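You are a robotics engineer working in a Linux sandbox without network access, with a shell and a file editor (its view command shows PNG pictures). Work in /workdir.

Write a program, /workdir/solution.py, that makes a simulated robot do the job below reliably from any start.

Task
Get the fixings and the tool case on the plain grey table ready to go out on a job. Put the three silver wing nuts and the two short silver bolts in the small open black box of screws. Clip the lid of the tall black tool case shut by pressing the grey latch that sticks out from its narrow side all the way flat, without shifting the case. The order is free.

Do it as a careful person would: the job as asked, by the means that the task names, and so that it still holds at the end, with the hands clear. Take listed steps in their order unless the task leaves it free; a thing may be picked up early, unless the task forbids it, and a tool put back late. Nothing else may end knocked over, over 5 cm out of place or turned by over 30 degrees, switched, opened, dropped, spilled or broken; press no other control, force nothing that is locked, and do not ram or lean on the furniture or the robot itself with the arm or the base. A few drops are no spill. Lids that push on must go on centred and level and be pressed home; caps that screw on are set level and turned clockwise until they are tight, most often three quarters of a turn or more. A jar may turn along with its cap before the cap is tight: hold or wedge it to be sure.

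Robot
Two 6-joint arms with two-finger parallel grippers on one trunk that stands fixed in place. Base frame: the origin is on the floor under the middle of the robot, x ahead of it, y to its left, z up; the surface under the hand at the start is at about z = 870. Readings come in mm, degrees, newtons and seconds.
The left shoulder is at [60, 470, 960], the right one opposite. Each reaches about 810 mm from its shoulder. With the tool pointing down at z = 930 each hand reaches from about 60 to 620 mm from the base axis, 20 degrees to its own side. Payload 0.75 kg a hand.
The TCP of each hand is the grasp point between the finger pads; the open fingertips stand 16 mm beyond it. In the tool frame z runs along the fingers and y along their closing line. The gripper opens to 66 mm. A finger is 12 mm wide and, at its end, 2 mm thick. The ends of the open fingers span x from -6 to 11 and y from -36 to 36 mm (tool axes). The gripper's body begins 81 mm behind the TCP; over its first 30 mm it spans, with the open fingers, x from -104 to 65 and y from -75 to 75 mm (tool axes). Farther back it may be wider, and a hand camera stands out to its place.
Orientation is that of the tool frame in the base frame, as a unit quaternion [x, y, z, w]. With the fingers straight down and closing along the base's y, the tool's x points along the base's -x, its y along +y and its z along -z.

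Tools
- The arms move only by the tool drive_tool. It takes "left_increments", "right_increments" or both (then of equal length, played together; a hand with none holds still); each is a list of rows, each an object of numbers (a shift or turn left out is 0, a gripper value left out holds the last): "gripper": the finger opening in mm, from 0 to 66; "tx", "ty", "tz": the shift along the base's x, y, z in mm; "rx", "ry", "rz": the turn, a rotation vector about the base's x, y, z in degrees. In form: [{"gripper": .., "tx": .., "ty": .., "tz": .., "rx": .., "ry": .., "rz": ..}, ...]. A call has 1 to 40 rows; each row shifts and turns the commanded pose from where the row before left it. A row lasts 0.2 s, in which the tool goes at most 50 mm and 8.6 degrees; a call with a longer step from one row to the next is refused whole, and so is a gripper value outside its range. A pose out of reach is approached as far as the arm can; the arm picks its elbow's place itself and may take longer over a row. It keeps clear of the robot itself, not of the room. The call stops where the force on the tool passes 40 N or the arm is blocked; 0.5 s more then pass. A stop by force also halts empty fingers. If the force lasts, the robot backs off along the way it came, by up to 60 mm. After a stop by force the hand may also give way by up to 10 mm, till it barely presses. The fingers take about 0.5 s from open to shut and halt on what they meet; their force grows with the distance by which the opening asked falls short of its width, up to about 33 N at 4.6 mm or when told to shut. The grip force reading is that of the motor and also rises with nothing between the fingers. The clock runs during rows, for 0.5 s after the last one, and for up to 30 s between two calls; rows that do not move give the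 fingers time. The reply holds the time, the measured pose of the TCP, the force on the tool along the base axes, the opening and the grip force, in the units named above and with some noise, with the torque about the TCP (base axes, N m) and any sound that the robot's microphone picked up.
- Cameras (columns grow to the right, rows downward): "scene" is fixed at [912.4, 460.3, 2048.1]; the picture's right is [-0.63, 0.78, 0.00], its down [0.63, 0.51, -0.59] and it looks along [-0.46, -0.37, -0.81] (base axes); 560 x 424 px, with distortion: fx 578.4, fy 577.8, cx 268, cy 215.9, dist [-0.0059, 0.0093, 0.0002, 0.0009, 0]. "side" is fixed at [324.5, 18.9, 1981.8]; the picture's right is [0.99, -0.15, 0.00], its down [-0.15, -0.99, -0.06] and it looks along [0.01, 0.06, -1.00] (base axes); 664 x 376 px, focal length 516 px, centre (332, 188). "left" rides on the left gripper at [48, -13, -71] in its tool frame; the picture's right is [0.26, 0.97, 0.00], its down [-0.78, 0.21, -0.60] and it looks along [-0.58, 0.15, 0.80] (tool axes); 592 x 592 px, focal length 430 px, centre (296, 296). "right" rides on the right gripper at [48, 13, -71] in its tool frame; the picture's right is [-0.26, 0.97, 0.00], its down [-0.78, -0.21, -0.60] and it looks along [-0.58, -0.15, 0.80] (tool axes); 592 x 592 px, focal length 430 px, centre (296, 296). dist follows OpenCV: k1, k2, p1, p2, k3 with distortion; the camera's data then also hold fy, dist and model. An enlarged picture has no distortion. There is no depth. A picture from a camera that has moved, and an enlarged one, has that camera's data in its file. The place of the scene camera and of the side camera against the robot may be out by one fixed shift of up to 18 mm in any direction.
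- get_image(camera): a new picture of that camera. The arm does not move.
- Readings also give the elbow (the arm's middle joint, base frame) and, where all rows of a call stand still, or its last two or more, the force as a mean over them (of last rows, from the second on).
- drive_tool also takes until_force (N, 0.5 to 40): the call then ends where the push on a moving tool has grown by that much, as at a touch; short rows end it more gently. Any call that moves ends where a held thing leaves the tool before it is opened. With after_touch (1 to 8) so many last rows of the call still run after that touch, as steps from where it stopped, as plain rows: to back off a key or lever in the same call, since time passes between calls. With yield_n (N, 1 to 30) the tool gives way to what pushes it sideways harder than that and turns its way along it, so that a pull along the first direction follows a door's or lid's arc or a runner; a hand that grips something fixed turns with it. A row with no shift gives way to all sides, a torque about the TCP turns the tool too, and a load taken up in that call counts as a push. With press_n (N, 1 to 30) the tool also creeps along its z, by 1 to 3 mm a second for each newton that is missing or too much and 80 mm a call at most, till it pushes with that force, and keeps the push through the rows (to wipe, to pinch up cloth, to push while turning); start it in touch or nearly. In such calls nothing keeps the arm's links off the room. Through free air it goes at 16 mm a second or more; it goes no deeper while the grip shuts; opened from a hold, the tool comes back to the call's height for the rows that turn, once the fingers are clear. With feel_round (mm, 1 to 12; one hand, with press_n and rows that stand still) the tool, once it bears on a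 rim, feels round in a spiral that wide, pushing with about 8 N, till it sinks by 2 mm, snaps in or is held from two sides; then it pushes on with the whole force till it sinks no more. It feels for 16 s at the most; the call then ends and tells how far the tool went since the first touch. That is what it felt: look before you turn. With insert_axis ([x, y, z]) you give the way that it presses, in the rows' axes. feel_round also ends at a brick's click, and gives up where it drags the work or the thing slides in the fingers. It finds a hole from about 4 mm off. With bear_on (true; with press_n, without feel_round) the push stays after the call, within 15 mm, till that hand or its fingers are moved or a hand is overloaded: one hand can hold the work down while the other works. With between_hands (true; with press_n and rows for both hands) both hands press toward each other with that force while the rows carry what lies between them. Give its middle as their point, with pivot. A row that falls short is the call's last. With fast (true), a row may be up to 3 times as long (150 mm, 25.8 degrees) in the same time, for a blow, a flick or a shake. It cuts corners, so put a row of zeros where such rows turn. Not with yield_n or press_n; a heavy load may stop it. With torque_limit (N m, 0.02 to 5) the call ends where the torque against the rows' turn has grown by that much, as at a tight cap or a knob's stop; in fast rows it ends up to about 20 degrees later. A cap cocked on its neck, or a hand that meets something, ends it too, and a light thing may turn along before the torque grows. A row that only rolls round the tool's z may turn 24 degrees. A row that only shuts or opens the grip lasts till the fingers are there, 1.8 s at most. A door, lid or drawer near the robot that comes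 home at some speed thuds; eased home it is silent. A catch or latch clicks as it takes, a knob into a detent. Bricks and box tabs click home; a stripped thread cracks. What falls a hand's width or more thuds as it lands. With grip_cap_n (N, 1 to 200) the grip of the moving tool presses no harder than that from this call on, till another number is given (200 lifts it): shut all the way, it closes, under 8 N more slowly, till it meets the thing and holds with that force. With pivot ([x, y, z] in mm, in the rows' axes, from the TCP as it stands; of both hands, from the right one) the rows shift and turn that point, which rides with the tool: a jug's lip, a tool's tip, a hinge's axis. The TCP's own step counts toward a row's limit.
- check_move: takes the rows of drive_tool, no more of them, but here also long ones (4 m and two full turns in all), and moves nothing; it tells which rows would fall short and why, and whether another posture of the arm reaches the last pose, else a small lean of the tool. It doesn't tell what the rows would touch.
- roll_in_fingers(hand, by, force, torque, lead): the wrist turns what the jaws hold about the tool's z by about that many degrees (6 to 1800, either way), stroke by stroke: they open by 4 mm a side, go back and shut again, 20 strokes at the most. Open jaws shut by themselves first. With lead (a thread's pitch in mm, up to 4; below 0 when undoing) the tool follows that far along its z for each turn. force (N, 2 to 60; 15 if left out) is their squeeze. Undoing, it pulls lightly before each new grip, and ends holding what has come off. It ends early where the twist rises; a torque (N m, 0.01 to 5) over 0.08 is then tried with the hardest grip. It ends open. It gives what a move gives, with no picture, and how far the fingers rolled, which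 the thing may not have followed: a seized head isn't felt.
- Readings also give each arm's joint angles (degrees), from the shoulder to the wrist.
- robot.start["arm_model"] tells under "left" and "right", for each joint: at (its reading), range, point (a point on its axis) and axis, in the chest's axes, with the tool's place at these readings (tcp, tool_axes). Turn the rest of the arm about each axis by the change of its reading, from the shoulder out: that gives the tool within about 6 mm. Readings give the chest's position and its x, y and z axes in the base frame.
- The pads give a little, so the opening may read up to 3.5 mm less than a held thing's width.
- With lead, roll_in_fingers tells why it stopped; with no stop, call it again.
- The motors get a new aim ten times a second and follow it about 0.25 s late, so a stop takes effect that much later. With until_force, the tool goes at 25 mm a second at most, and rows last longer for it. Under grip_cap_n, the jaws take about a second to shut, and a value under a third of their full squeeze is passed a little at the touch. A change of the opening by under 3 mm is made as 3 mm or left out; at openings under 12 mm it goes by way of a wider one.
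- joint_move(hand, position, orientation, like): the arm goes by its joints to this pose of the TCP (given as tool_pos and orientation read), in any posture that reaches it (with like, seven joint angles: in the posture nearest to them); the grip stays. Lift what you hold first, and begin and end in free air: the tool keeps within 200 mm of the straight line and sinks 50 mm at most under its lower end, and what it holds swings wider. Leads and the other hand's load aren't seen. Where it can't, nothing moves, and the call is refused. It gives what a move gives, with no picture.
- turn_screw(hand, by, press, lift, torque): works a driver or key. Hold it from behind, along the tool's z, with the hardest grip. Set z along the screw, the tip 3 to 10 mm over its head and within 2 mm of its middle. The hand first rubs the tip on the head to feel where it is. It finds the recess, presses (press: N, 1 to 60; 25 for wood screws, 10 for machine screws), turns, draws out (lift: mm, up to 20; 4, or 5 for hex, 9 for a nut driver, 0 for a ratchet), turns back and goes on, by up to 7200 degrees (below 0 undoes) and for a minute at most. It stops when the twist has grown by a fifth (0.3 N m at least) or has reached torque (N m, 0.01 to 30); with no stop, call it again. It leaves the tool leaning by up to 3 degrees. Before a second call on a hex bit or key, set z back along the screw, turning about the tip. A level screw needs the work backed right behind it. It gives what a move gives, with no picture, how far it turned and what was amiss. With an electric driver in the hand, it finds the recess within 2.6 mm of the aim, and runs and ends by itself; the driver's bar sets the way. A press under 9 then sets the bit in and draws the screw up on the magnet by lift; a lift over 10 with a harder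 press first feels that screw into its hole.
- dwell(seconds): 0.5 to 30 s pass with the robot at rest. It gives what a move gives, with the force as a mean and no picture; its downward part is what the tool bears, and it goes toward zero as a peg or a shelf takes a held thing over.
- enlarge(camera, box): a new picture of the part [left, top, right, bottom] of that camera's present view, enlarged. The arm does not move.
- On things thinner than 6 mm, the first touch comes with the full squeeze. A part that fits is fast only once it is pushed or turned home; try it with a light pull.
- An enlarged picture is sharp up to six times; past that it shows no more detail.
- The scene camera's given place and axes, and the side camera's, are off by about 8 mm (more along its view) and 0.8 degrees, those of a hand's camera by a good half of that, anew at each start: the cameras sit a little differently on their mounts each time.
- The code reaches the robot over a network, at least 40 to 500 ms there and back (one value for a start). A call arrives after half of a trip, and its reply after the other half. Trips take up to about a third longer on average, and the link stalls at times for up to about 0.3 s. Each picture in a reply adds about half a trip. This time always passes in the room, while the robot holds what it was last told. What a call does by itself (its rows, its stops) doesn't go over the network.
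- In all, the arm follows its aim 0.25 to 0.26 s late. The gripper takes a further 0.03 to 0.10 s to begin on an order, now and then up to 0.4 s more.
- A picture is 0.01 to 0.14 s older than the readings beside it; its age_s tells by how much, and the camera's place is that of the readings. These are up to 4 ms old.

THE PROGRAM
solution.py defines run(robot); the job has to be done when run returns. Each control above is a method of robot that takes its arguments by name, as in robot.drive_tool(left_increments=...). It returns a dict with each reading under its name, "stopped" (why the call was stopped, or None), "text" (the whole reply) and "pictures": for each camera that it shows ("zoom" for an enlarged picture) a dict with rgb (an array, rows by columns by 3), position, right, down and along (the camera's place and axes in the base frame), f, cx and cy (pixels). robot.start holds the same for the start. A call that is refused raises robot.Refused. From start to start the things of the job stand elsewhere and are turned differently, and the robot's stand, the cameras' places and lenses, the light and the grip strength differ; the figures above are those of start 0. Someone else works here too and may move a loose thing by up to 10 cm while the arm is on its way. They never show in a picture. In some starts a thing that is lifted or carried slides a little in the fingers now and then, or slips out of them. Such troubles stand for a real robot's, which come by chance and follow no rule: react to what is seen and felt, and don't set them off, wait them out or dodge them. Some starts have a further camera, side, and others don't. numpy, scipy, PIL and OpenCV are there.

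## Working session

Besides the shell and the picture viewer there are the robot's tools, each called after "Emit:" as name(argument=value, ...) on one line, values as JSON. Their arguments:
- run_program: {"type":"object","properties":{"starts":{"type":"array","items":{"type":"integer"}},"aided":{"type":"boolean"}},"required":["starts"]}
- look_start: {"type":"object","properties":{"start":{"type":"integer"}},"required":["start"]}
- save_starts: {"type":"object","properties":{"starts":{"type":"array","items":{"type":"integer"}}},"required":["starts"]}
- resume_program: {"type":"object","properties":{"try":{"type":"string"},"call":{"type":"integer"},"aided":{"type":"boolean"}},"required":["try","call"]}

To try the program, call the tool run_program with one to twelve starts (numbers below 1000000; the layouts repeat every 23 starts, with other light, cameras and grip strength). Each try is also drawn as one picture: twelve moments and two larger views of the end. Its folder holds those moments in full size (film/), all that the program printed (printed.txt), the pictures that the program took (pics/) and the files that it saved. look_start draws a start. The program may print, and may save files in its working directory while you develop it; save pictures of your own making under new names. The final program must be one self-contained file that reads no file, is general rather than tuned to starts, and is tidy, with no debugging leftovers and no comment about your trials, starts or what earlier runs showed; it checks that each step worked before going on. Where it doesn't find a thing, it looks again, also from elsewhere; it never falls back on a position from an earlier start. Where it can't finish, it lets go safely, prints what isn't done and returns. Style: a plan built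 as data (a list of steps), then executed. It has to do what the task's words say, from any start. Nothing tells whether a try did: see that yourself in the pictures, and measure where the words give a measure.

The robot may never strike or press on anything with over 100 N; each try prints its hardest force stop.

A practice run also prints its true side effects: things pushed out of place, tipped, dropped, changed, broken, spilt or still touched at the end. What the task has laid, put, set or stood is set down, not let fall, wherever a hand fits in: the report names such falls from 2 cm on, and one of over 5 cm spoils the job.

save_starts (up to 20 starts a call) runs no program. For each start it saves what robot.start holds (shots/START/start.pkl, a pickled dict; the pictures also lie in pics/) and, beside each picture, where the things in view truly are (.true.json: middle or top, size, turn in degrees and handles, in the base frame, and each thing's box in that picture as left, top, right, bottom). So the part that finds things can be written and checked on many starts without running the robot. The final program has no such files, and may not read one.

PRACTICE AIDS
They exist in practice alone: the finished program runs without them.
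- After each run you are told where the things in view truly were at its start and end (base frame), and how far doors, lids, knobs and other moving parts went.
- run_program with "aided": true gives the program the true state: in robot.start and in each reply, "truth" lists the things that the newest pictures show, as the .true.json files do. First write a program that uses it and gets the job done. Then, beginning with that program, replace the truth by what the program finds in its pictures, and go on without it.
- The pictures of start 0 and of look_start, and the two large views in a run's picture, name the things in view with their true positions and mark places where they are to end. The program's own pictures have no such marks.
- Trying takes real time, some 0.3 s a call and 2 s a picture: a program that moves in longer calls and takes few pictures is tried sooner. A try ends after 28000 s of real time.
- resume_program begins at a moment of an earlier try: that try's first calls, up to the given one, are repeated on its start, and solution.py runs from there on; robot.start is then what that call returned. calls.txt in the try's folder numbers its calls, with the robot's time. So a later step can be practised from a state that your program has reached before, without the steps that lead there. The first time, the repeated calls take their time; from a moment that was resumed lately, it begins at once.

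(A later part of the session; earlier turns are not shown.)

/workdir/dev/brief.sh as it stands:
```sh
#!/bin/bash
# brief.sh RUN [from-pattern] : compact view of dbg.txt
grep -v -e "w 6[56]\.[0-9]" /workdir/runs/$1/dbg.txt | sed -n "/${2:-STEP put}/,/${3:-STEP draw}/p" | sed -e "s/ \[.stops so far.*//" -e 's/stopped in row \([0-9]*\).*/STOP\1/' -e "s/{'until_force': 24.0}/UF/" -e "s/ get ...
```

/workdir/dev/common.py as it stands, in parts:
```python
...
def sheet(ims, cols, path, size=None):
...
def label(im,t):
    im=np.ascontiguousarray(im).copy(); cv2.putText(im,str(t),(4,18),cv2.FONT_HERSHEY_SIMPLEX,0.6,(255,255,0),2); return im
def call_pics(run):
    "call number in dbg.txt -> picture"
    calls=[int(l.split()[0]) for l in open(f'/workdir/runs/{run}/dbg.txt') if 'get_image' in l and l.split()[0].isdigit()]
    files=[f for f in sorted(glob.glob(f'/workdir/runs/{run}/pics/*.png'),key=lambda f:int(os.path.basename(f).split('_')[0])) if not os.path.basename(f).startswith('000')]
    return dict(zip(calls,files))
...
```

Emit:
run_program(starts=[1,2,4,5,6,8,9,10,11,13,14,17])

```text
start 1: the program ran to its end; ended at 388 s after 193 calls; force stops 0; side effects: none; picture: runs/013_start1/film.png
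truly, at the start (base frame, mm): wing nut middle [278.0, 261.0, 880.0], turned 55.0 degrees; box of wood screws middle [488.0, 158.0, 896.0], turned 36.0 degrees; wing nut middle [421.0, 343.0, 880.0], turned 61.0 degrees; wing nut middle [367.0, 92.0, 880.0], turned 101.0 degrees; short hex bolt middle [347.0, 262.0, 874.0], turned -90.0 degrees; short hex bolt middle [313.0, 142.0, 874.0], turned -90.0 degrees; tool case catch middle [525.0, 5.0, 1070.0], turned to 70.0 degrees (shut 0.0, open 80.0); black tool case middle [445.0, -186.0, 1090.0], turned 90.0 degrees; tool case lid middle [549.0, -191.0, 1072.0], turned to 0.0 degrees (shut 0.0, open 170.0); left magnet knob middle [623.0, -375.0, 921.0], turned to 0.0 degrees (shut 0.0, open 180.0); magnetic board comb middle [628.0, -457.0, 882.0], slid to 0.0 (shut 0.0, open 9.0)
truly, at the end (base frame, mm): wing nut middle [472.0, 127.0, 883.0], turned -22.0 degrees; box of wood screws middle [488.0, 158.0, 896.0], turned 36.0 degrees; wing nut middle [489.0, 161.0, 890.0], turned 127.0 degrees; wing nut middle [509.0, 171.0, 883.0], turned 126.0 degrees; short hex bolt middle [491.0, 159.0, 877.0], turned 28.0 degrees; short hex bolt middle [472.0, 147.0, 877.0], turned -46.0 degrees; tool case catch middle [499.0, -22.0, 1070.0], turned to -0.0 degrees (shut 0.0, open 80.0); black tool case middle [444.0, -187.0, 1090.0], turned 91.0 degrees; tool case lid middle [548.0, -191.0, 1072.0], turned to 0.0 degrees (shut 0.0, open 170.0)
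truly, parts that move: tool case catch turns from 0 (shut) to 80 (open) degrees: 70 at the start, -0 to 70 on the way, -0 at the end; tool case lid turns from 0 (shut) to 170 (open) degrees: 0 at the start, 0 to 0 on the way, 0 at the end; left magnet knob turns from 0 (shut) to 180 (open) degrees: 0 at the start, 0 to 0 on the way, 0 at the end; magnetic board comb slides from 0 (shut) to 9 (open) mm: 0 at the start, 0 to 0 on the way, 0 at the end; middle outfeed drawer slides from 0 (shut) to 220 (open) mm: 0 at the start, 0 to 0 on the way, 0 at the end
T: put part 3 of  0 the part did not get into the box

start 2: the program ran to its end; ended at 573 s after 276 calls; force stops 0; side effects: none; picture: runs/013_start2/film.png
truly, at the start (base frame, mm): wing nut middle [382.0, 376.0, 880.0], turned -3.0 degrees; box of wood screws middle [478.0, 122.0, 896.0], turned -121.0 degrees; wing nut middle [492.0, 299.0, 880.0], turned -98.0 degrees; wing nut middle [373.0, 51.0, 880.0], turned 130.0 degrees; short hex bolt middle [347.0, 262.0, 874.0], turned -90.0 degrees; short hex bolt middle [313.0, 142.0, 874.0], turned -90.0 degrees; tool case catch middle [525.0, 5.0, 1070.0], turned to 70.0 degrees (shut 0.0, open 80.0); black tool case middle [445.0, -186.0, 1090.0], turned 90.0 degrees; tool case lid middle [549.0, -191.0, 1072.0], turned to 0.0 degrees (shut 0.0, open 170.0); left magnet knob middle [623.0, -375.0, 921.0], turned to 0.0 degrees (shut 0.0, open 180.0); magnetic board comb middle [628.0, -457.0, 882.0], slid to 0.0 (shut 0.0, open 9.0)
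truly, at the end (base frame, mm): box of wood screws middle [478.0, 122.0, 896.0], turned -121.0 degrees; wing nut middle [484.0, 123.0, 883.0], turned -31.0 degrees; wing nut middle [499.0, 149.0, 878.0], turned 128.0 degrees; short hex bolt middle [464.0, 125.0, 882.0], turned -103.0 degrees; short hex bolt middle [467.0, 98.0, 878.0], turned -102.0 degrees; tool case catch middle [503.0, -47.0, 1070.0], turned to 9.3 degrees (shut 0.0, open 80.0); black tool case middle [443.0, -217.0, 1090.0], turned 90.0 degrees; tool case lid middle [548.0, -222.0, 1072.0], turned to 0.3 degrees (shut 0.0, open 170.0)
truly, parts that move: tool case catch turns from 0 (shut) to 80 (open) degrees: 70 at the start, 9.2 to 70 on the way, 9.3 at the end; tool case lid turns from 0 (shut) to 170 (open) degrees: 0 at the start, 0 to 0.3 on the way, 0.3 at the end; left magnet knob turns from 0 (shut) to 180 (open) degrees: 0 at the start, 0 to 0 on the way, 0 at the end; magnetic board comb slides from 0 (shut) to 9 (open) mm: 0 at the start, 0 to 0 on the way, 0 at the end; middle outfeed drawer slides from 0 (shut) to 220 (open) mm: 0 at the start, 0 to 0 on the way, 0 at the end; right outfeed drawer slides from 0 (shut) to 220 (open) mm: 0 at the start, 0 to 0 on the way, 0 at the end; left outfeed drawer slides from 0 (shut) to 220 (open) mm: 0 at the start, 0 to 0 on the way, 0 at the end
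T: press the latc 0 the latch is not flat
T: press the latc 1 the latch is not flat
T: press the latc 2 the latch is not flat
Not done: press the latch flat (the latch is not flat).
T: put part 1 of  0 the part did not get into the box
T: put part 5 of  0 the part did not get into the box
T: put part 5 of  1 the part did not get into the box

start 4: the program ran to its end; ended at 351 s after 164 calls; force stops 0; side effects: none; picture: runs/013_start4/film.png
truly, at the start (base frame, mm): wing nut middle [366.0, 254.0, 880.0], turned 135.0 degrees; box of wood screws middle [482.0, 55.0, 896.0], turned 121.0 degrees; wing nut middle [571.0, 279.0, 880.0], turned 20.0 degrees; wing nut middle [426.0, -41.0, 880.0], turned -177.0 degrees; short hex bolt middle [397.0, 162.0, 874.0], turned -90.0 degrees; short hex bolt middle [363.0, 42.0, 874.0], turned -90.0 degrees; tool case catch middle [575.0, -95.0, 1070.0], turned to 70.0 degrees (shut 0.0, open 80.0); black tool case middle [495.0, -286.0, 1090.0], turned 90.0 degrees; tool case lid middle [599.0, -291.0, 1072.0], turned to 0.0 degrees (shut 0.0, open 170.0); left magnet knob middle [673.0, -475.0, 921.0], turned to 0.0 degrees (shut 0.0, open 180.0)
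truly, at the end (base frame, mm): wing nut middle [488.0, 50.0, 883.0], turned 34.0 degrees; box of wood screws middle [482.0, 55.0, 896.0], turned 121.0 degrees; wing nut middle [497.0, 31.0, 883.0], turned 128.0 degrees; wing nut middle [476.0, 55.0, 884.0], turned -111.0 degrees; short hex bolt middle [464.0, 46.0, 878.0], turned -175.0 degrees; short hex bolt middle [514.0, 26.0, 878.0], turned -30.0 degrees; tool case catch middle [550.0, -126.0, 1070.0], turned to -0.0 degrees (shut 0.0, open 80.0); black tool case middle [494.0, -291.0, 1090.0], turned 90.0 degrees; tool case lid middle [598.0, -295.0, 1072.0], turned to 0.0 degrees (shut 0.0, open 170.0)
truly, parts that move: tool case catch turns from 0 (shut) to 80 (open) degrees: 70 at the start, -0 to 70 on the way, -0 at the end; tool case lid turns from 0 (shut) to 170 (open) degrees: 0 at the start, 0 to 0 on the way, 0 at the end; left magnet knob turns from 0 (shut) to 180 (open) degrees: 0 at the start, 0 to 0 on the way, 0 at the end; middle outfeed drawer slides from 0 (shut) to 220 (open) mm: 0 at the start, 0 to 0 on the way, 0 at the end; left outfeed drawer slides from 0 (shut) to 220 (open) mm: 0 at the start, 0 to 0 on the way, 0 at the end; right outfeed drawer slides from 0 (shut) to 220 (open) mm: 0 at the start, 0 to 0 on the way, 0 at the end

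start 5: the program ran to its end; ended at 1397 s after 539 calls; force stops 0; side effects: none; picture: runs/013_start5/film.png
truly, at the start (base frame, mm): wing nut middle [443.0, 356.0, 880.0], turned 105.0 degrees; box of wood screws middle [450.0, 234.0, 896.0], turned -10.0 degrees; wing nut middle [517.0, 352.0, 880.0], turned 55.0 degrees; wing nut middle [521.0, 90.0, 880.0], turned 149.0 degrees; short hex bolt middle [347.0, 262.0, 874.0], turned -90.0 degrees; short hex bolt middle [313.0, 142.0, 874.0], turned -90.0 degrees; tool case catch middle [525.0, 5.0, 1070.0], turned to 70.0 degrees (shut 0.0, open 80.0); black tool case middle [445.0, -186.0, 1090.0], turned 90.0 degrees; tool case lid middle [549.0, -191.0, 1072.0], turned to 0.0 degrees (shut 0.0, open 170.0); left magnet knob middle [623.0, -375.0, 921.0], turned to 0.0 degrees (shut 0.0, open 180.0); magnetic board comb middle [628.0, -457.0, 882.0], slid to 0.0 (shut 0.0, open 9.0)
truly, at the end (base frame, mm): wing nut middle [483.0, 228.0, 878.0], turned 66.0 degrees; box of wood screws middle [451.0, 234.0, 896.0], turned -10.0 degrees; wing nut middle [435.0, 236.0, 883.0], turned -10.0 degrees; wing nut middle [466.0, 230.0, 892.0], turned -12.0 degrees; short hex bolt middle [417.0, 253.0, 878.0], turned -50.0 degrees; short hex bolt middle [455.0, 238.0, 877.0], turned -20.0 degrees; tool case catch middle [500.0, -23.0, 1070.0], turned to -0.0 degrees (shut 0.0, open 80.0); black tool case middle [444.0, -189.0, 1090.0], turned 90.0 degrees; tool case lid middle [548.0, -193.0, 1072.0], turned to 0.0 degrees (shut 0.0, open 170.0)
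truly, parts that move: tool case catch turns from 0 (shut) to 80 (open) degrees: 70 at the start, -0 to 70 on the way, -0 at the end; tool case lid turns from 0 (shut) to 170 (open) degrees: 0 at the start, 0 to 0 on the way, 0 at the end; left magnet knob turns from 0 (shut) to 180 (open) degrees: 0 at the start, 0 to 0 on the way, 0 at the end; magnetic board comb slides from 0 (shut) to 9 (open) mm: 0 at the start, 0 to 0 on the way, 0 at the end; middle outfeed drawer slides from 0 (shut) to 220 (open) mm: 0 at the start, 0 to 0 on the way, 0 at the end; small magnetic board comb slides from 0 (shut) to 8 (open) mm: -0 at the start, -0 to -0 on the way, -0 at the end; left outfeed drawer slides from 0 (shut) to 220 (open) mm: 0 at the start, 0 to 0 on the way, 0 at the end; right outfeed drawer slides from 0 (shut) to 220 (open) mm: 0 at the start, 0 to 0 on the way, 0 at the end
T: put part 5 of  0 the box was not seen under the hand
T: put part 5 of  1 the box was not seen under the hand
T: put part 5 of  2 the box was not seen under the hand
T: put part 5 of  3 the box was not seen under the hand
T: put part 5 of  4 the box was not seen under the hand
Not done: put part 5 of 5 in the box (the box was not seen under the hand).
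T: see that no pa 0 the box was not seen under the hand
T: see that no pa 1 a part was still on the table

start 6: the program ran to its end; ended at 575 s after 244 calls; force stops 0; side effects: none; picture: runs/013_start6/film.png
truly, at the start (base frame, mm): wing nut middle [360.0, 352.0, 880.0], turned -28.0 degrees; box of wood screws middle [500.0, 151.0, 896.0], turned 41.0 degrees; wing nut middle [455.0, 379.0, 880.0], turned -54.0 degrees; wing nut middle [447.0, 12.0, 880.0], turned 96.0 degrees; short hex bolt middle [347.0, 262.0, 874.0], turned -90.0 degrees; short hex bolt middle [313.0, 142.0, 874.0], turned -90.0 degrees; tool case catch middle [525.0, 5.0, 1070.0], turned to 70.0 degrees (shut 0.0, open 80.0); black tool case middle [445.0, -186.0, 1090.0], turned 90.0 degrees; tool case lid middle [549.0, -191.0, 1072.0], turned to 0.0 degrees (shut 0.0, open 170.0); left magnet knob middle [623.0, -375.0, 921.0], turned to 0.0 degrees (shut 0.0, open 180.0); magnetic board comb middle [628.0, -457.0, 882.0], slid to 0.0 (shut 0.0, open 9.0)
truly, at the end (base frame, mm): wing nut middle [506.0, 155.0, 883.0], turned -56.0 degrees; box of wood screws middle [495.0, 148.0, 896.0], turned 42.0 degrees; wing nut middle [477.0, 127.0, 878.0], turned -60.0 degrees; wing nut middle [513.0, 172.0, 884.0], turned -96.0 degrees; short hex bolt middle [517.0, 148.0, 878.0], turned 142.0 degrees; short hex bolt middle [497.0, 138.0, 877.0], turned -145.0 degrees; tool case catch middle [501.0, -50.0, 1070.0], turned to 9.3 degrees (shut 0.0, open 80.0); black tool case middle [442.0, -220.0, 1090.0], turned 90.0 degrees; tool case lid middle [547.0, -225.0, 1072.0], turned to 0.2 degrees (shut 0.0, open 170.0)
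truly, parts that move: tool case catch turns from 0 (shut) to 80 (open) degrees: 70 at the start, 9.2 to 70 on the way, 9.3 at the end; tool case lid turns from 0 (shut) to 170 (open) degrees: 0 at the start, 0 to 0.3 on the way, 0.2 at the end; left magnet knob turns from 0 (shut) to 180 (open) degrees: 0 at the start, 0 to 0 on the way, 0 at the end; magnetic board comb slides from 0 (shut) to 9 (open) mm: 0 at the start, 0 to 0 on the way, 0 at the end; middle outfeed drawer slides from 0 (shut) to 220 (open) mm: 0 at the start, 0 to 0 on the way, 0 at the end; left outfeed drawer slides from 0 (shut) to 220 (open) mm: 0 at the start, 0 to 0 on the way, 0 at the end; right outfeed drawer slides from 0 (shut) to 220 (open) mm: 0 at the start, 0 to 0 on the way, 0 at the end
T: press the latc 0 the latch is not flat
T: press the latc 1 the latch is not flat
T: press the latc 2 the latch is not flat
Not done: press the latch flat (the latch is not flat).
T: put part 3 of  0 the part did not get into the box
T: put part 3 of  1 the part did not get into the box

start 8: the program ran to its end; ended at 338 s after 154 calls; force stops 0; side effects: none; picture: runs/013_start8/film.png
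truly, at the start (base frame, mm): wing nut middle [431.0, 285.0, 880.0], turned 113.0 degrees; box of wood screws middle [491.0, 107.0, 896.0], turned -15.0 degrees; wing nut middle [512.0, 198.0, 880.0], turned -107.0 degrees; wing nut middle [477.0, 4.0, 880.0], turned 10.0 degrees; short hex bolt middle [347.0, 212.0, 874.0], turned -90.0 degrees; short hex bolt middle [313.0, 92.0, 874.0], turned -90.0 degrees; tool case catch middle [525.0, -45.0, 1070.0], turned to 70.0 degrees (shut 0.0, open 80.0); black tool case middle [445.0, -236.0, 1090.0], turned 90.0 degrees; tool case lid middle [549.0, -241.0, 1072.0], turned to 0.0 degrees (shut 0.0, open 170.0); left magnet knob middle [623.0, -425.0, 921.0], turned to 0.0 degrees (shut 0.0, open 180.0); magnetic board comb middle [628.0, -507.0, 882.0], slid to 0.0 (shut 0.0, open 9.0)
truly, at the end (base frame, mm): wing nut middle [465.0, 121.0, 878.0], turned -115.0 degrees; box of wood screws middle [491.0, 107.0, 896.0], turned -15.0 degrees; wing nut middle [517.0, 104.0, 878.0], turned -162.0 degrees; wing nut middle [490.0, 97.0, 883.0], turned 64.0 degrees; short hex bolt middle [498.0, 113.0, 878.0], turned -109.0 degrees; short hex bolt middle [528.0, 89.0, 878.0], turned 153.0 degrees; tool case catch middle [500.0, -72.0, 1070.0], turned to -0.0 degrees (shut 0.0, open 80.0); black tool case middle [444.0, -237.0, 1090.0], turned 90.0 degrees; tool case lid middle [548.0, -241.0, 1072.0], turned to 0.0 degrees (shut 0.0, open 170.0)
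truly, parts that move: tool case catch turns from 0 (shut) to 80 (open) degrees: 70 at the start, -0 to 70 on the way, -0 at the end; tool case lid turns from 0 (shut) to 170 (open) degrees: 0 at the start, 0 to 0 on the way, 0 at the end; left magnet knob turns from 0 (shut) to 180 (open) degrees: 0 at the start, 0 to 0 on the way, 0 at the end; magnetic board comb slides from 0 (shut) to 9 (open) mm: 0 at the start, 0 to 0 on the way, 0 at the end; middle outfeed drawer slides from 0 (shut) to 220 (open) mm: 0 at the start, 0 to 0 on the way, 0 at the end; small magnetic board comb slides from 0 (shut) to 8 (open) mm: -0 at the start, -0 to -0 on the way, -0 at the end

start 9: the program ran to its end; ended at 711 s after 317 calls; force stops 0; side effects: none; picture: runs/013_start9/film.png
truly, at the start (base frame, mm): wing nut middle [420.0, 279.0, 880.0], turned 136.0 degrees; box of wood screws middle [459.0, 23.0, 896.0], turned 91.0 degrees; wing nut middle [431.0, 175.0, 880.0], turned -24.0 degrees; wing nut middle [308.0, -49.0, 880.0], turned -145.0 degrees; short hex bolt middle [297.0, 162.0, 874.0], turned -90.0 degrees; short hex bolt middle [263.0, 42.0, 874.0], turned -90.0 degrees; tool case catch middle [475.0, -95.0, 1070.0], turned to 70.0 degrees (shut 0.0, open 80.0); black tool case middle [395.0, -286.0, 1090.0], turned 90.0 degrees; tool case lid middle [499.0, -291.0, 1072.0], turned to 0.0 degrees (shut 0.0, open 170.0); left magnet knob middle [573.0, -475.0, 921.0], turned to 0.0 degrees (shut 0.0, open 180.0); magnetic board comb middle [578.0, -557.0, 882.0], slid to 0.0 (shut 0.0, open 9.0); large magnetic feather board middle [621.0, -501.0, 890.0], turned -39.0 degrees; right magnet knob middle [656.0, -543.0, 921.0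], turned to 0.0 degrees (shut 0.0, open 180.0)
truly, at the end (base frame, mm): wing nut middle [457.0, 27.0, 880.0], turned -1.0 degrees; box of wood screws middle [459.0, 23.0, 896.0], turned 91.0 degrees; wing nut middle [460.0, -21.0, 878.0], turned -179.0 degrees; wing nut middle [451.0, 0.0, 882.0], turned 123.0 degrees; short hex bolt middle [459.0, 12.0, 878.0], turned -102.0 degrees; short hex bolt middle [466.0, 32.0, 877.0], turned 171.0 degrees; tool case catch middle [454.0, -147.0, 1070.0], turned to 9.3 degrees (shut 0.0, open 80.0); black tool case middle [396.0, -318.0, 1090.0], turned 90.0 degrees; tool case lid middle [501.0, -322.0, 1072.0], turned to 0.3 degrees (shut 0.0, open 170.0); push block middle [612.0, 413.0, 931.0], turned -127.0 degrees; left magnet knob middle [573.0, -475.0, 921.0], turned to 0.0 degrees (shut 0.0, open 180.0); right outfeed drawer middle [314.0, -387.0, 726.0], slid to 0.0 (shut 0.0, open 220.0)
truly, parts that move: tool case catch turns from 0 (shut) to 80 (open) degrees: 70 at the start, 9.2 to 70 on the way, 9.3 at the end; tool case lid turns from 0 (shut) to 170 (open) degrees: 0 at the start, 0 to 0.3 on the way, 0.3 at the end; left magnet knob turns from 0 (shut) to 180 (open) degrees: 0 at the start, 0 to 0 on the way, 0 at the end; magnetic board comb slides from 0 (shut) to 9 (open) mm: 0 at the start, 0 to 0 on the way, 0 at the end; right magnet knob turns from 0 (shut) to 180 (open) degrees: 0 at the start, 0 to 0 on the way, 0 at the end; middle outfeed drawer slides from 0 (shut) to 220 (open) mm: 0 at the start, 0 to 0 on the way, 0 at the end; right outfeed drawer slides from 0 (shut) to 220 (open) mm: 0 at the start, 0 to 0 on the way, 0 at the end; small magnetic board comb slides from 0 (shut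) to 8 (open) mm: -0 at the start, -0 to -0 on the way, -0 at the end
T: press the latc 0 the latch is not flat
T: press the latc 1 the latch is not flat
T: press the latc 2 the latch is not flat
Not done: press the latch flat (the latch is not flat).
T: put part 1 of  0 the part did not get into the box
T: put part 1 of  1 the part did not get into the box
T: put part 1 of  2 the part did not get into the box
T: put part 1 of  3 the part is not in the fingers

start 10: the program ran to its end; ended at 329 s after 156 calls; force stops 0; side effects: none; picture: runs/013_start10/film.png
truly, at the start (base frame, mm): wing nut middle [290.0, 84.0, 880.0], turned 7.0 degrees; box of wood screws middle [443.0, 133.0, 896.0], turned 104.0 degrees; wing nut middle [471.0, 261.0, 880.0], turned -73.0 degrees; wing nut middle [416.0, -62.0, 880.0], turned 81.0 degrees; short hex bolt middle [297.0, 162.0, 874.0], turned -90.0 degrees; short hex bolt middle [263.0, 42.0, 874.0], turned -90.0 degrees; tool case catch middle [475.0, -95.0, 1070.0], turned to 70.0 degrees (shut 0.0, open 80.0); black tool case middle [395.0, -286.0, 1090.0], turned 90.0 degrees; tool case lid middle [499.0, -291.0, 1072.0], turned to 0.0 degrees (shut 0.0, open 170.0); left magnet knob middle [573.0, -475.0, 921.0], turned to 0.0 degrees (shut 0.0, open 180.0); magnetic board comb middle [578.0, -557.0, 882.0], slid to 0.0 (shut 0.0, open 9.0); large magnetic feather board middle [621.0, -501.0, 890.0], turned -39.0 degrees; right magnet knob middle [656.0, -543.0, 921.0], turned to 0.0 degrees (shut 0.0, open 180.0)
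truly, at the end (base frame, mm): wing nut middle [440.0, 141.0, 887.0], turned 177.0 degrees; box of wood screws middle [443.0, 133.0, 896.0], turned 103.0 degrees; wing nut middle [436.0, 152.0, 883.0], turned -175.0 degrees; wing nut middle [438.0, 112.0, 881.0], turned -76.0 degrees; short hex bolt middle [442.0, 133.0, 877.0], turned -76.0 degrees; short hex bolt middle [454.0, 115.0, 878.0], turned 158.0 degrees; tool case catch middle [452.0, -124.0, 1070.0], turned to -0.0 degrees (shut 0.0, open 80.0); black tool case middle [395.0, -289.0, 1090.0], turned 90.0 degrees; tool case lid middle [499.0, -294.0, 1072.0], turned to 0.0 degrees (shut 0.0, open 170.0); push block middle [612.0, 413.0, 931.0], turned -127.0 degrees; left magnet knob middle [573.0, -475.0, 921.0], turned to 0.0 degrees (shut 0.0, open 180.0); right outfeed drawer middle [314.0, -387.0, 726.0], slid to 0.0 (shut 0.0, open 220.0)
truly, parts that move: tool case catch turns from 0 (shut) to 80 (open) degrees: 70 at the start, -0 to 70 on the way, -0 at the end; tool case lid turns from 0 (shut) to 170 (open) degrees: 0 at the start, 0 to 0 on the way, 0 at the end; left magnet knob turns from 0 (shut) to 180 (open) degrees: 0 at the start, 0 to 0 on the way, 0 at the end; magnetic board comb slides from 0 (shut) to 9 (open) mm: 0 at the start, 0 to 0 on the way, 0 at the end; right magnet knob turns from 0 (shut) to 180 (open) degrees: 0 at the start, 0 to 0 on the way, 0 at the end; middle outfeed drawer slides from 0 (shut) to 220 (open) mm: 0 at the start, 0 to 0 on the way, 0 at the end; small magnetic board comb slides from 0 (shut) to 8 (open) mm: -0 at the start, -0 to -0 on the way, -0 at the end; right outfeed drawer slides from 0 (shut) to 220 (open) mm: 0 at the start, 0 to 0 on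 the way, 0 at the end

start 11: the program ran to its end; ended at 1115 s after 536 calls; force stops 0; side effects: none; picture: runs/013_start11/film.png
truly, at the start (base frame, mm): wing nut middle [380.0, 209.0, 880.0], turned 33.0 degrees; box of wood screws middle [444.0, 73.0, 896.0], turned 4.0 degrees; wing nut middle [433.0, 255.0, 880.0], turned -159.0 degrees; wing nut middle [365.0, -7.0, 880.0], turned 97.0 degrees; short hex bolt middle [347.0, 162.0, 874.0], turned -90.0 degrees; short hex bolt middle [313.0, 42.0, 874.0], turned -90.0 degrees; tool case catch middle [525.0, -95.0, 1070.0], turned to 70.0 degrees (shut 0.0, open 80.0); black tool case middle [445.0, -286.0, 1090.0], turned 90.0 degrees; tool case lid middle [549.0, -291.0, 1072.0], turned to 0.0 degrees (shut 0.0, open 170.0); left magnet knob middle [623.0, -475.0, 921.0], turned to 0.0 degrees (shut 0.0, open 180.0); magnetic board comb middle [628.0, -557.0, 882.0], slid to 0.0 (shut 0.0, open 9.0)
truly, at the end (base frame, mm): wing nut middle [475.0, 66.0, 883.0], turned 94.0 degrees; box of wood screws middle [445.0, 73.0, 896.0], turned 4.0 degrees; wing nut middle [458.0, 66.0, 883.0], turned -86.0 degrees; wing nut middle [425.0, 73.0, 883.0], turned 179.0 degrees; short hex bolt middle [447.0, 62.0, 878.0], turned 180.0 degrees; short hex bolt middle [313.0, 42.0, 874.0], turned -90.0 degrees; tool case catch middle [504.0, -142.0, 1070.0], turned to 9.2 degrees (shut 0.0, open 80.0); black tool case middle [443.0, -311.0, 1090.0], turned 90.0 degrees; tool case lid middle [549.0, -317.0, 1072.0], turned to 0.4 degrees (shut 0.0, open 170.0)
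truly, parts that move: tool case catch turns from 0 (shut) to 80 (open) degrees: 70 at the start, 9.2 to 70 on the way, 9.2 at the end; tool case lid turns from 0 (shut) to 170 (open) degrees: 0 at the start, 0 to 0.6 on the way, 0.4 at the end; left magnet knob turns from 0 (shut) to 180 (open) degrees: 0 at the start, 0 to 0 on the way, 0 at the end; magnetic board comb slides from 0 (shut) to 9 (open) mm: 0 at the start, 0 to 0 on the way, 0 at the end; middle outfeed drawer slides from 0 (shut) to 220 (open) mm: 0 at the start, 0 to 0 on the way, 0 at the end
T: press the latc 0 the latch is not flat
T: press the latc 1 the latch is not flat
T: press the latc 2 the latch is not flat
Not done: press the latch flat (the latch is not flat).
T: put part 1 of  0 the fingers did not get down to the table
T: put part 2 of  0 the fingers did not get down to the table
T: put part 2 of  1 the part did not get into the box
T: put part 3 of  0 the part is no longer where it was seen
T: put part 3 of  1 the fingers did not get down to the table
T: put part 3 of  2 the fingers did not get down to the table
T: put part 4 of  0 the fingers did not get down to the table
T: put part 4 of  1 the fingers did not get down to the table
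T: put part 4 of  2 the fingers did not get down to the table
T: put part 5 of  0 the fingers did not get down to the table
T: put part 5 of  1 the fingers did not get down to the table
T: put part 5 of  2 the fingers did not get down to the table
T: put part 5 of  3 the fingers did not get down to the table
T: put part 5 of  4 the fingers did not get down to the table
Not done: put part 5 of 5 in the box (the fingers did not get down to the table).
T: see that no pa 0 the fingers did not get down to the table
T: see that no pa 1 the fingers did not get down to the table
T: see that no pa 2 the fingers did not get down to the table
T: see that no pa 3 the fingers did not get down to the table
Not done: see that no part is left on the table (the fingers did not get down to the table).

start 13: the program ran to its end; ended at 319 s after 156 calls; force stops 0; side effects: none; picture: runs/013_start13/film.png
truly, at the start (base frame, mm): wing nut middle [283.0, 92.0, 880.0], turned 127.0 degrees; box of wood screws middle [383.0, 57.0, 896.0], turned 30.0 degrees; wing nut middle [417.0, 297.0, 880.0], turned -35.0 degrees; wing nut middle [324.0, -30.0, 880.0], turned 14.0 degrees; short hex bolt middle [297.0, 162.0, 874.0], turned -90.0 degrees; short hex bolt middle [263.0, 42.0, 874.0], turned -90.0 degrees; tool case catch middle [475.0, -95.0, 1070.0], turned to 70.0 degrees (shut 0.0, open 80.0); black tool case middle [395.0, -286.0, 1090.0], turned 90.0 degrees; tool case lid middle [499.0, -291.0, 1072.0], turned to 0.0 degrees (shut 0.0, open 170.0)
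truly, at the end (base frame, mm): wing nut middle [386.0, 54.0, 883.0], turned 121.0 degrees; box of wood screws middle [383.0, 57.0, 896.0], turned 30.0 degrees; wing nut middle [363.0, 48.0, 883.0], turned -42.0 degrees; wing nut middle [404.0, 59.0, 883.0], turned 125.0 degrees; short hex bolt middle [394.0, 37.0, 878.0], turned 125.0 degrees; short hex bolt middle [353.0, 63.0, 878.0], turned 146.0 degrees; tool case catch middle [451.0, -124.0, 1070.0], turned to -0.0 degrees (shut 0.0, open 80.0); black tool case middle [394.0, -289.0, 1090.0], turned 90.0 degrees; tool case lid middle [499.0, -293.0, 1072.0], turned to 0.0 degrees (shut 0.0, open 170.0); push block middle [612.0, 413.0, 931.0], turned -127.0 degrees; left magnet knob middle [573.0, -475.0, 921.0], turned to 0.0 degrees (shut 0.0, open 180.0); right outfeed drawer middle [314.0, -387.0, 726.0], slid to 0.0 (shut 0.0, open 220.0)
truly, parts that move: tool case catch turns from 0 (shut) to 80 (open) degrees: 70 at the start, -0 to 70 on the way, -0 at the end; tool case lid turns from 0 (shut) to 170 (open) degrees: 0 at the start, 0 to 0 on the way, 0 at the end; left magnet knob turns from 0 (shut) to 180 (open) degrees: 0 at the start, 0 to 0 on the way, 0 at the end; right outfeed drawer slides from 0 (shut) to 220 (open) mm: 0 at the start, 0 to 0 on the way, 0 at the end; middle outfeed drawer slides from 0 (shut) to 220 (open) mm: 0 at the start, 0 to 0 on the way, 0 at the end; small magnetic board comb slides from 0 (shut) to 8 (open) mm: -0 at the start, -0 to -0 on the way, -0 at the end

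start 14: the program ran to its end; ended at 427 s after 198 calls; force stops 0; side effects: none; picture: runs/013_start14/film.png
truly, at the start (base frame, mm): wing nut middle [537.0, 271.0, 880.0], turned 113.0 degrees; box of wood screws middle [485.0, 103.0, 896.0], turned 48.0 degrees; wing nut middle [495.0, 233.0, 880.0], turned 68.0 degrees; wing nut middle [387.0, 66.0, 880.0], turned -82.0 degrees; short hex bolt middle [347.0, 262.0, 874.0], turned -90.0 degrees; short hex bolt middle [313.0, 142.0, 874.0], turned -90.0 degrees; tool case catch middle [525.0, 5.0, 1070.0], turned to 70.0 degrees (shut 0.0, open 80.0); black tool case middle [445.0, -186.0, 1090.0], turned 90.0 degrees; tool case lid middle [549.0, -191.0, 1072.0], turned to 0.0 degrees (shut 0.0, open 170.0); left magnet knob middle [623.0, -375.0, 921.0], turned to 0.0 degrees (shut 0.0, open 180.0); magnetic board comb middle [628.0, -457.0, 882.0], slid to 0.0 (shut 0.0, open 9.0)
truly, at the end (base frame, mm): wing nut middle [467.0, 101.0, 880.0], turned -32.0 degrees; box of wood screws middle [485.0, 103.0, 896.0], turned 48.0 degrees; wing nut middle [499.0, 117.0, 878.0], turned 138.0 degrees; wing nut middle [506.0, 130.0, 879.0], turned 174.0 degrees; short hex bolt middle [491.0, 103.0, 888.0], turned 0.0 degrees; short hex bolt middle [481.0, 83.0, 877.0], turned -37.0 degrees; tool case catch middle [500.0, -21.0, 1070.0], turned to -0.0 degrees (shut 0.0, open 80.0); black tool case middle [444.0, -187.0, 1090.0], turned 90.0 degrees; tool case lid middle [549.0, -191.0, 1072.0], turned to 0.0 degrees (shut 0.0, open 170.0)
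truly, parts that move: tool case catch turns from 0 (shut) to 80 (open) degrees: 70 at the start, -0 to 70 on the way, -0 at the end; tool case lid turns from 0 (shut) to 170 (open) degrees: 0 at the start, 0 to 0 on the way, 0 at the end; left magnet knob turns from 0 (shut) to 180 (open) degrees: 0 at the start, 0 to 0 on the way, 0 at the end; magnetic board comb slides from 0 (shut) to 9 (open) mm: 0 at the start, 0 to 0 on the way, 0 at the end; middle outfeed drawer slides from 0 (shut) to 220 (open) mm: 0 at the start, 0 to 0 on the way, 0 at the end; right outfeed drawer slides from 0 (shut) to 220 (open) mm: 0 at the start, 0 to 0 on the way, 0 at the end
T: put part 2 of  0 the part did not get into the box

start 17: the program ran to its end; ended at 498 s after 235 calls; force stops 0; side effects: none; picture: runs/013_start17/film.png
truly, at the start (base frame, mm): wing nut middle [372.0, 342.0, 880.0], turned -115.0 degrees; box of wood screws middle [393.0, 84.0, 896.0], turned -105.0 degrees; wing nut middle [477.0, 280.0, 880.0], turned 80.0 degrees; wing nut middle [499.0, 52.0, 880.0], turned 100.0 degrees; short hex bolt middle [347.0, 212.0, 874.0], turned -90.0 degrees; short hex bolt middle [313.0, 92.0, 874.0], turned -90.0 degrees; tool case catch middle [525.0, -45.0, 1070.0], turned to 70.0 degrees (shut 0.0, open 80.0); black tool case middle [445.0, -236.0, 1090.0], turned 90.0 degrees; tool case lid middle [549.0, -241.0, 1072.0], turned to 0.0 degrees (shut 0.0, open 170.0); left magnet knob middle [623.0, -425.0, 921.0], turned to 0.0 degrees (shut 0.0, open 180.0); magnetic board comb middle [628.0, -507.0, 882.0], slid to 0.0 (shut 0.0, open 9.0)
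truly, at the end (base frame, mm): wing nut middle [409.0, 120.0, 878.0], turned 166.0 degrees; box of wood screws middle [393.0, 84.0, 896.0], turned -105.0 degrees; wing nut middle [405.0, 73.0, 885.0], turned -179.0 degrees; wing nut middle [364.0, 62.0, 878.0], turned -108.0 degrees; short hex bolt middle [390.0, 83.0, 877.0], turned -111.0 degrees; short hex bolt middle [386.0, 63.0, 877.0], turned -5.0 degrees; tool case catch middle [501.0, -96.0, 1070.0], turned to 9.2 degrees (shut 0.0, open 80.0); black tool case middle [442.0, -267.0, 1090.0], turned 90.0 degrees; tool case lid middle [547.0, -271.0, 1072.0], turned to 0.4 degrees (shut 0.0, open 170.0)
truly, parts that move: tool case catch turns from 0 (shut) to 80 (open) degrees: 70 at the start, 9.2 to 70 on the way, 9.2 at the end; tool case lid turns from 0 (shut) to 170 (open) degrees: 0 at the start, 0 to 0.5 on the way, 0.4 at the end; left magnet knob turns from 0 (shut) to 180 (open) degrees: 0 at the start, 0 to 0 on the way, 0 at the end; magnetic board comb slides from 0 (shut) to 9 (open) mm: 0 at the start, 0 to 0 on the way, 0 at the end; middle outfeed drawer slides from 0 (shut) to 220 (open) mm: 0 at the start, 0 to 0 on the way, 0 at the end; small magnetic board comb slides from 0 (shut) to 8 (open) mm: -0 at the start, -0 to -0 on the way, -0 at the end
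T: press the latc 0 the latch is not flat
T: press the latc 1 the latch is not flat
T: press the latc 2 the latch is not flat
Not done: press the latch flat (the latch is not flat).
T: put part 3 of  0 the part did not get into the box
```

```bash
cd /workdir/dev
for r in 013_start2 013_start17 013_start1 013_start14; do echo $r; W=150 ./brief.sh $r "STEP swing" "STEP p.* [1]" | grep -v "^img" | head -24; done
```

```text
013_start2
== STEP swing the latch most of the way 0
  24 l t63 7  [538.8, 98.2, 1076.8] F [18.9, -7.7, -0.1] w 0.0 22.1  
  25 l t65 7  [537.8, 50.1, 1084.0] F [-14.8, 9.5, -1.0] w 0.0 22.4  
    go [ 543.8   38.4 1072.4] err [-0.4  0.4  3. ] 
  26 l t69 20  [494.9, 37.5, 1077.9] F [18.5, -6.7, -1.4] w 0.0 22.2  
  27 l t71 6  [480.6, 20.8, 1083.1] F [3.0, 3.0, -7.2] w 0.0 21.7  
  28 l t73 7  [474.7, 77.0, 1079.8] F [14.1, -10.0, -0.8] w 0.0 22.0  
    go [ 485.9   70.9 1072.4] err [-6.5 -5.4 -1.8] 
>> measure_latch case [ 476.8 -188.   872.4] y90.7 o19.2
== STEP press the latch flat 0
  33 l t82 8  [484.3, 78.3, 1077.8] F [15.8, -8.0, -1.4] w 0.0 24.2  
  34 l t84 7  [485.7, 31.6, 1083.1] F [-12.1, 10.1, -2.3] w 0.0 23.6  
    go [ 490.9   18.6 1072.4] err [0.3 1.5 2.4] 
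  35 l t87 9  [477.8, 13.0, 1080.7] F [-11.6, 14.1, -1.8] w 0.0 24.0  
  36 l t89 6  [472.9, 0.3, 1081.2] F [-11.0, 16.4, -1.7] w 0.0 24.5  
  37 l t91 7  [464.7, 52.3, 1077.7] F [14.5, -10.8, -1.5] w 0.0 24.3  
    go [ 475.8   47.  1072.4] err [-6.2 -6.2 -3.5] 
>> measure_latch case [ 474.4 -197.4  872.4] y90.7 o7.9
== TROUBLE the latch is not flat
== STEP press the latch flat 1
013_start17
== STEP swing the latch most of the way 0
  24 l t64 8  [539.7, 54.4, 1082.3] F [19.6, -9.7, 0.5] w 0.0 24.9  
  25 l t66 7  [541.3, 6.6, 1086.9] F [-17.1, 13.8, -2.4] w 0.0 24.7  
    go [ 548.2   -5.2 1072.1] err [-0.4  0.7  2.1] 
  26 l t71 20  [499.7, -6.7, 1080.8] F [19.8, -10.1, -1.7] w 0.0 24.8  
  27 l t74 10  [485.0, -22.6, 1082.9] F [-11.2, 14.7, -2.8] w 0.0 24.8  
  28 l t76 8  [479.1, 33.2, 1086.0] F [15.9, -12.8, -0.5] w 0.0 24.6  
    go [ 489.8   26.3 1072.1] err [-5.6 -5.1  1.5] 
>> measure_latch case [ 484.5 -231.6  872.1] y91.7 o20.8
== STEP press the latch flat 0
  33 l t85 8  [488.9, 37.4, 1080.1] F [18.2, -11.3, -0.2] w 0.0 24.6  
  34 l t87 7  [489.4, -11.3, 1086.1] F [-13.9, 13.0, -1.2] w 0.0 24.1  
    go [ 496.2  -23.5 1072.1] err [-0.6  0.4  2.4] 
  35 l t90 9  [482.3, -28.9, 1083.6] F [-13.4, 16.4, -2.7] w 0.0 24.2  
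  36 l t92 6  [478.6, -42.4, 1083.9] F [-12.6, 18.2, 0.2] w 0.0 24.6  
  37 l t94 7  [467.5, 8.5, 1082.0] F [16.3, -14.8, -1.5] w 0.0 24.4  
    go [ 479.5    3.4 1072.1] err [-6.6 -7.  -1.9] 
>> measure_latch case [ 483.9 -240.1  872.1] y91.7 o7.0
== TROUBLE the latch is not flat
== STEP press the latch flat 1
013_start1
== STEP swing the latch most of the way 0
  24 l t64 6  [530.9, 96.8, 1076.7] F [3.9, -0.9, 6.3] w 0.0 18.5  
  25 l t66 6  [532.0, 47.3, 1076.4] F [-16.3, 12.0, -2.8] w 0.0 18.2  
    go [ 532.8   31.7 1069. ] err [ 0.3  1.3 -0.9] 
  26 l t71 20  [489.3, 32.5, 1078.7] F [19.1, -8.6, 0.2] w 0.0 18.4  
  27 l t72 6  [471.4, 18.9, 1076.3] F [15.7, -6.4, -0.7] w 0.0 18.5  
  28 l t74 7  [469.6, 74.6, 1079.9] F [14.3, -11.6, -0.1] w 0.0 19.0  
    go [ 475.4   65.1 1069. ] err [-4.8 -4.9  3.1] 
>> measure_latch case [ 460.7 -193.2  869. ] y89.9 o23.1
== STEP press the latch flat 0
  33 l t84 8  [478.4, 78.5, 1077.3] F [16.4, -8.3, 1.1] w 0.0 20.0  
  34 l t86 7  [481.1, 31.6, 1074.4] F [-14.2, 11.8, -1.7] w 0.0 19.3  
    go [ 480.8   16.1 1069. ] err [ 1.5  1.4 -3. ] 
  35 l t90 15  [469.3, 11.3, 1077.8] F [-8.9, 13.5, -1.0] w 0.0 20.1  
  36 l t92 6  [463.5, -4.1, 1078.0] F [-12.6, 16.5, -0.9] w 0.0 19.6  
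  37 l t94 7  [454.6, 51.6, 1078.1] F [13.7, -11.3, -0.3] w 0.0 19.5  
    go [ 463.3   41.7 1069. ] err [-7.7 -4.5  1.1] 
>> measure_latch case [ 460.7 -192.8  869. ] y89.9 o-1.2
== STEP put part 1 of 5 in the box 0
013_start14
== STEP swing the latch most of the way 0
  24 l t67 7  [536.2, 100.6, 1077.2] F [19.6, -8.3, -0.5] w 0.0 19.0  
  25 l t70 7  [536.0, 51.7, 1080.2] F [-15.7, 11.0, -2.9] w 0.0 18.9  
    go [ 539.6   36.4 1071.2] err [-0.2  0.4  0.2] 
  26 l t74 20  [493.2, 38.5, 1079.5] F [15.5, -5.0, -2.9] w 0.0 19.0  
  27 l t76 6  [477.0, 25.5, 1077.8] F [11.7, -3.1, -3.6] w 0.0 18.7  
  28 l t78 6  [473.8, 78.4, 1081.1] F [15.5, -10.9, -0.3] w 0.0 18.5  
    go [ 481.8   69.2 1071.2] err [-4.7 -6.3  2.2] 
>> measure_latch case [ 470.4 -188.   871.2] y90.5 o22.5
== STEP press the latch flat 0
  33 l t88 8  [484.7, 85.9, 1077.2] F [17.1, -8.7, -0.6] w 0.0 18.5  
  34 l t90 7  [484.7, 37.1, 1079.4] F [-13.2, 10.1, -2.8] w 0.0 18.3  
    go [ 487.8   21.1 1071.2] err [ 0.2  0.7 -0.1] 
  35 l t93 11  [474.6, 16.3, 1079.8] F [-12.8, 15.3, -2.2] w 0.0 19.2  
  36 l t95 6  [468.3, 3.3, 1079.7] F [-13.2, 15.7, -1.9] w 0.0 18.8  
  37 l t97 7  [461.9, 56.8, 1079.3] F [14.9, -12.1, -0.1] w 0.0 18.8  
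    go [ 470.5   47.1 1071.2] err [-5.5 -5.9  0.4] 
>> measure_latch case [ 470.1 -187.4  871.2] y90.5 o0.3
== STEP put part 1 of 5 in the box 0
```

```bash
cd /workdir/dev; python3 -c "
from common import *
P=call_pics('013_start2'); ks=sorted(P); print(ks[:20])
ims=[label(cv2.imread(P[n])[...,::-1],n) for n in ks[9:15]]
ims=[np.uint8(255*(i/255.)**0.5) for i in ims]
sheet(ims,3,'/workdir/view/a.png',(520,520))
"
```

```text
[1, 5, 7, 9, 11, 13, 15, 17, 19, 21, 23, 30, 32, 39, 41, 48, 50, 57, 59, 62]
```

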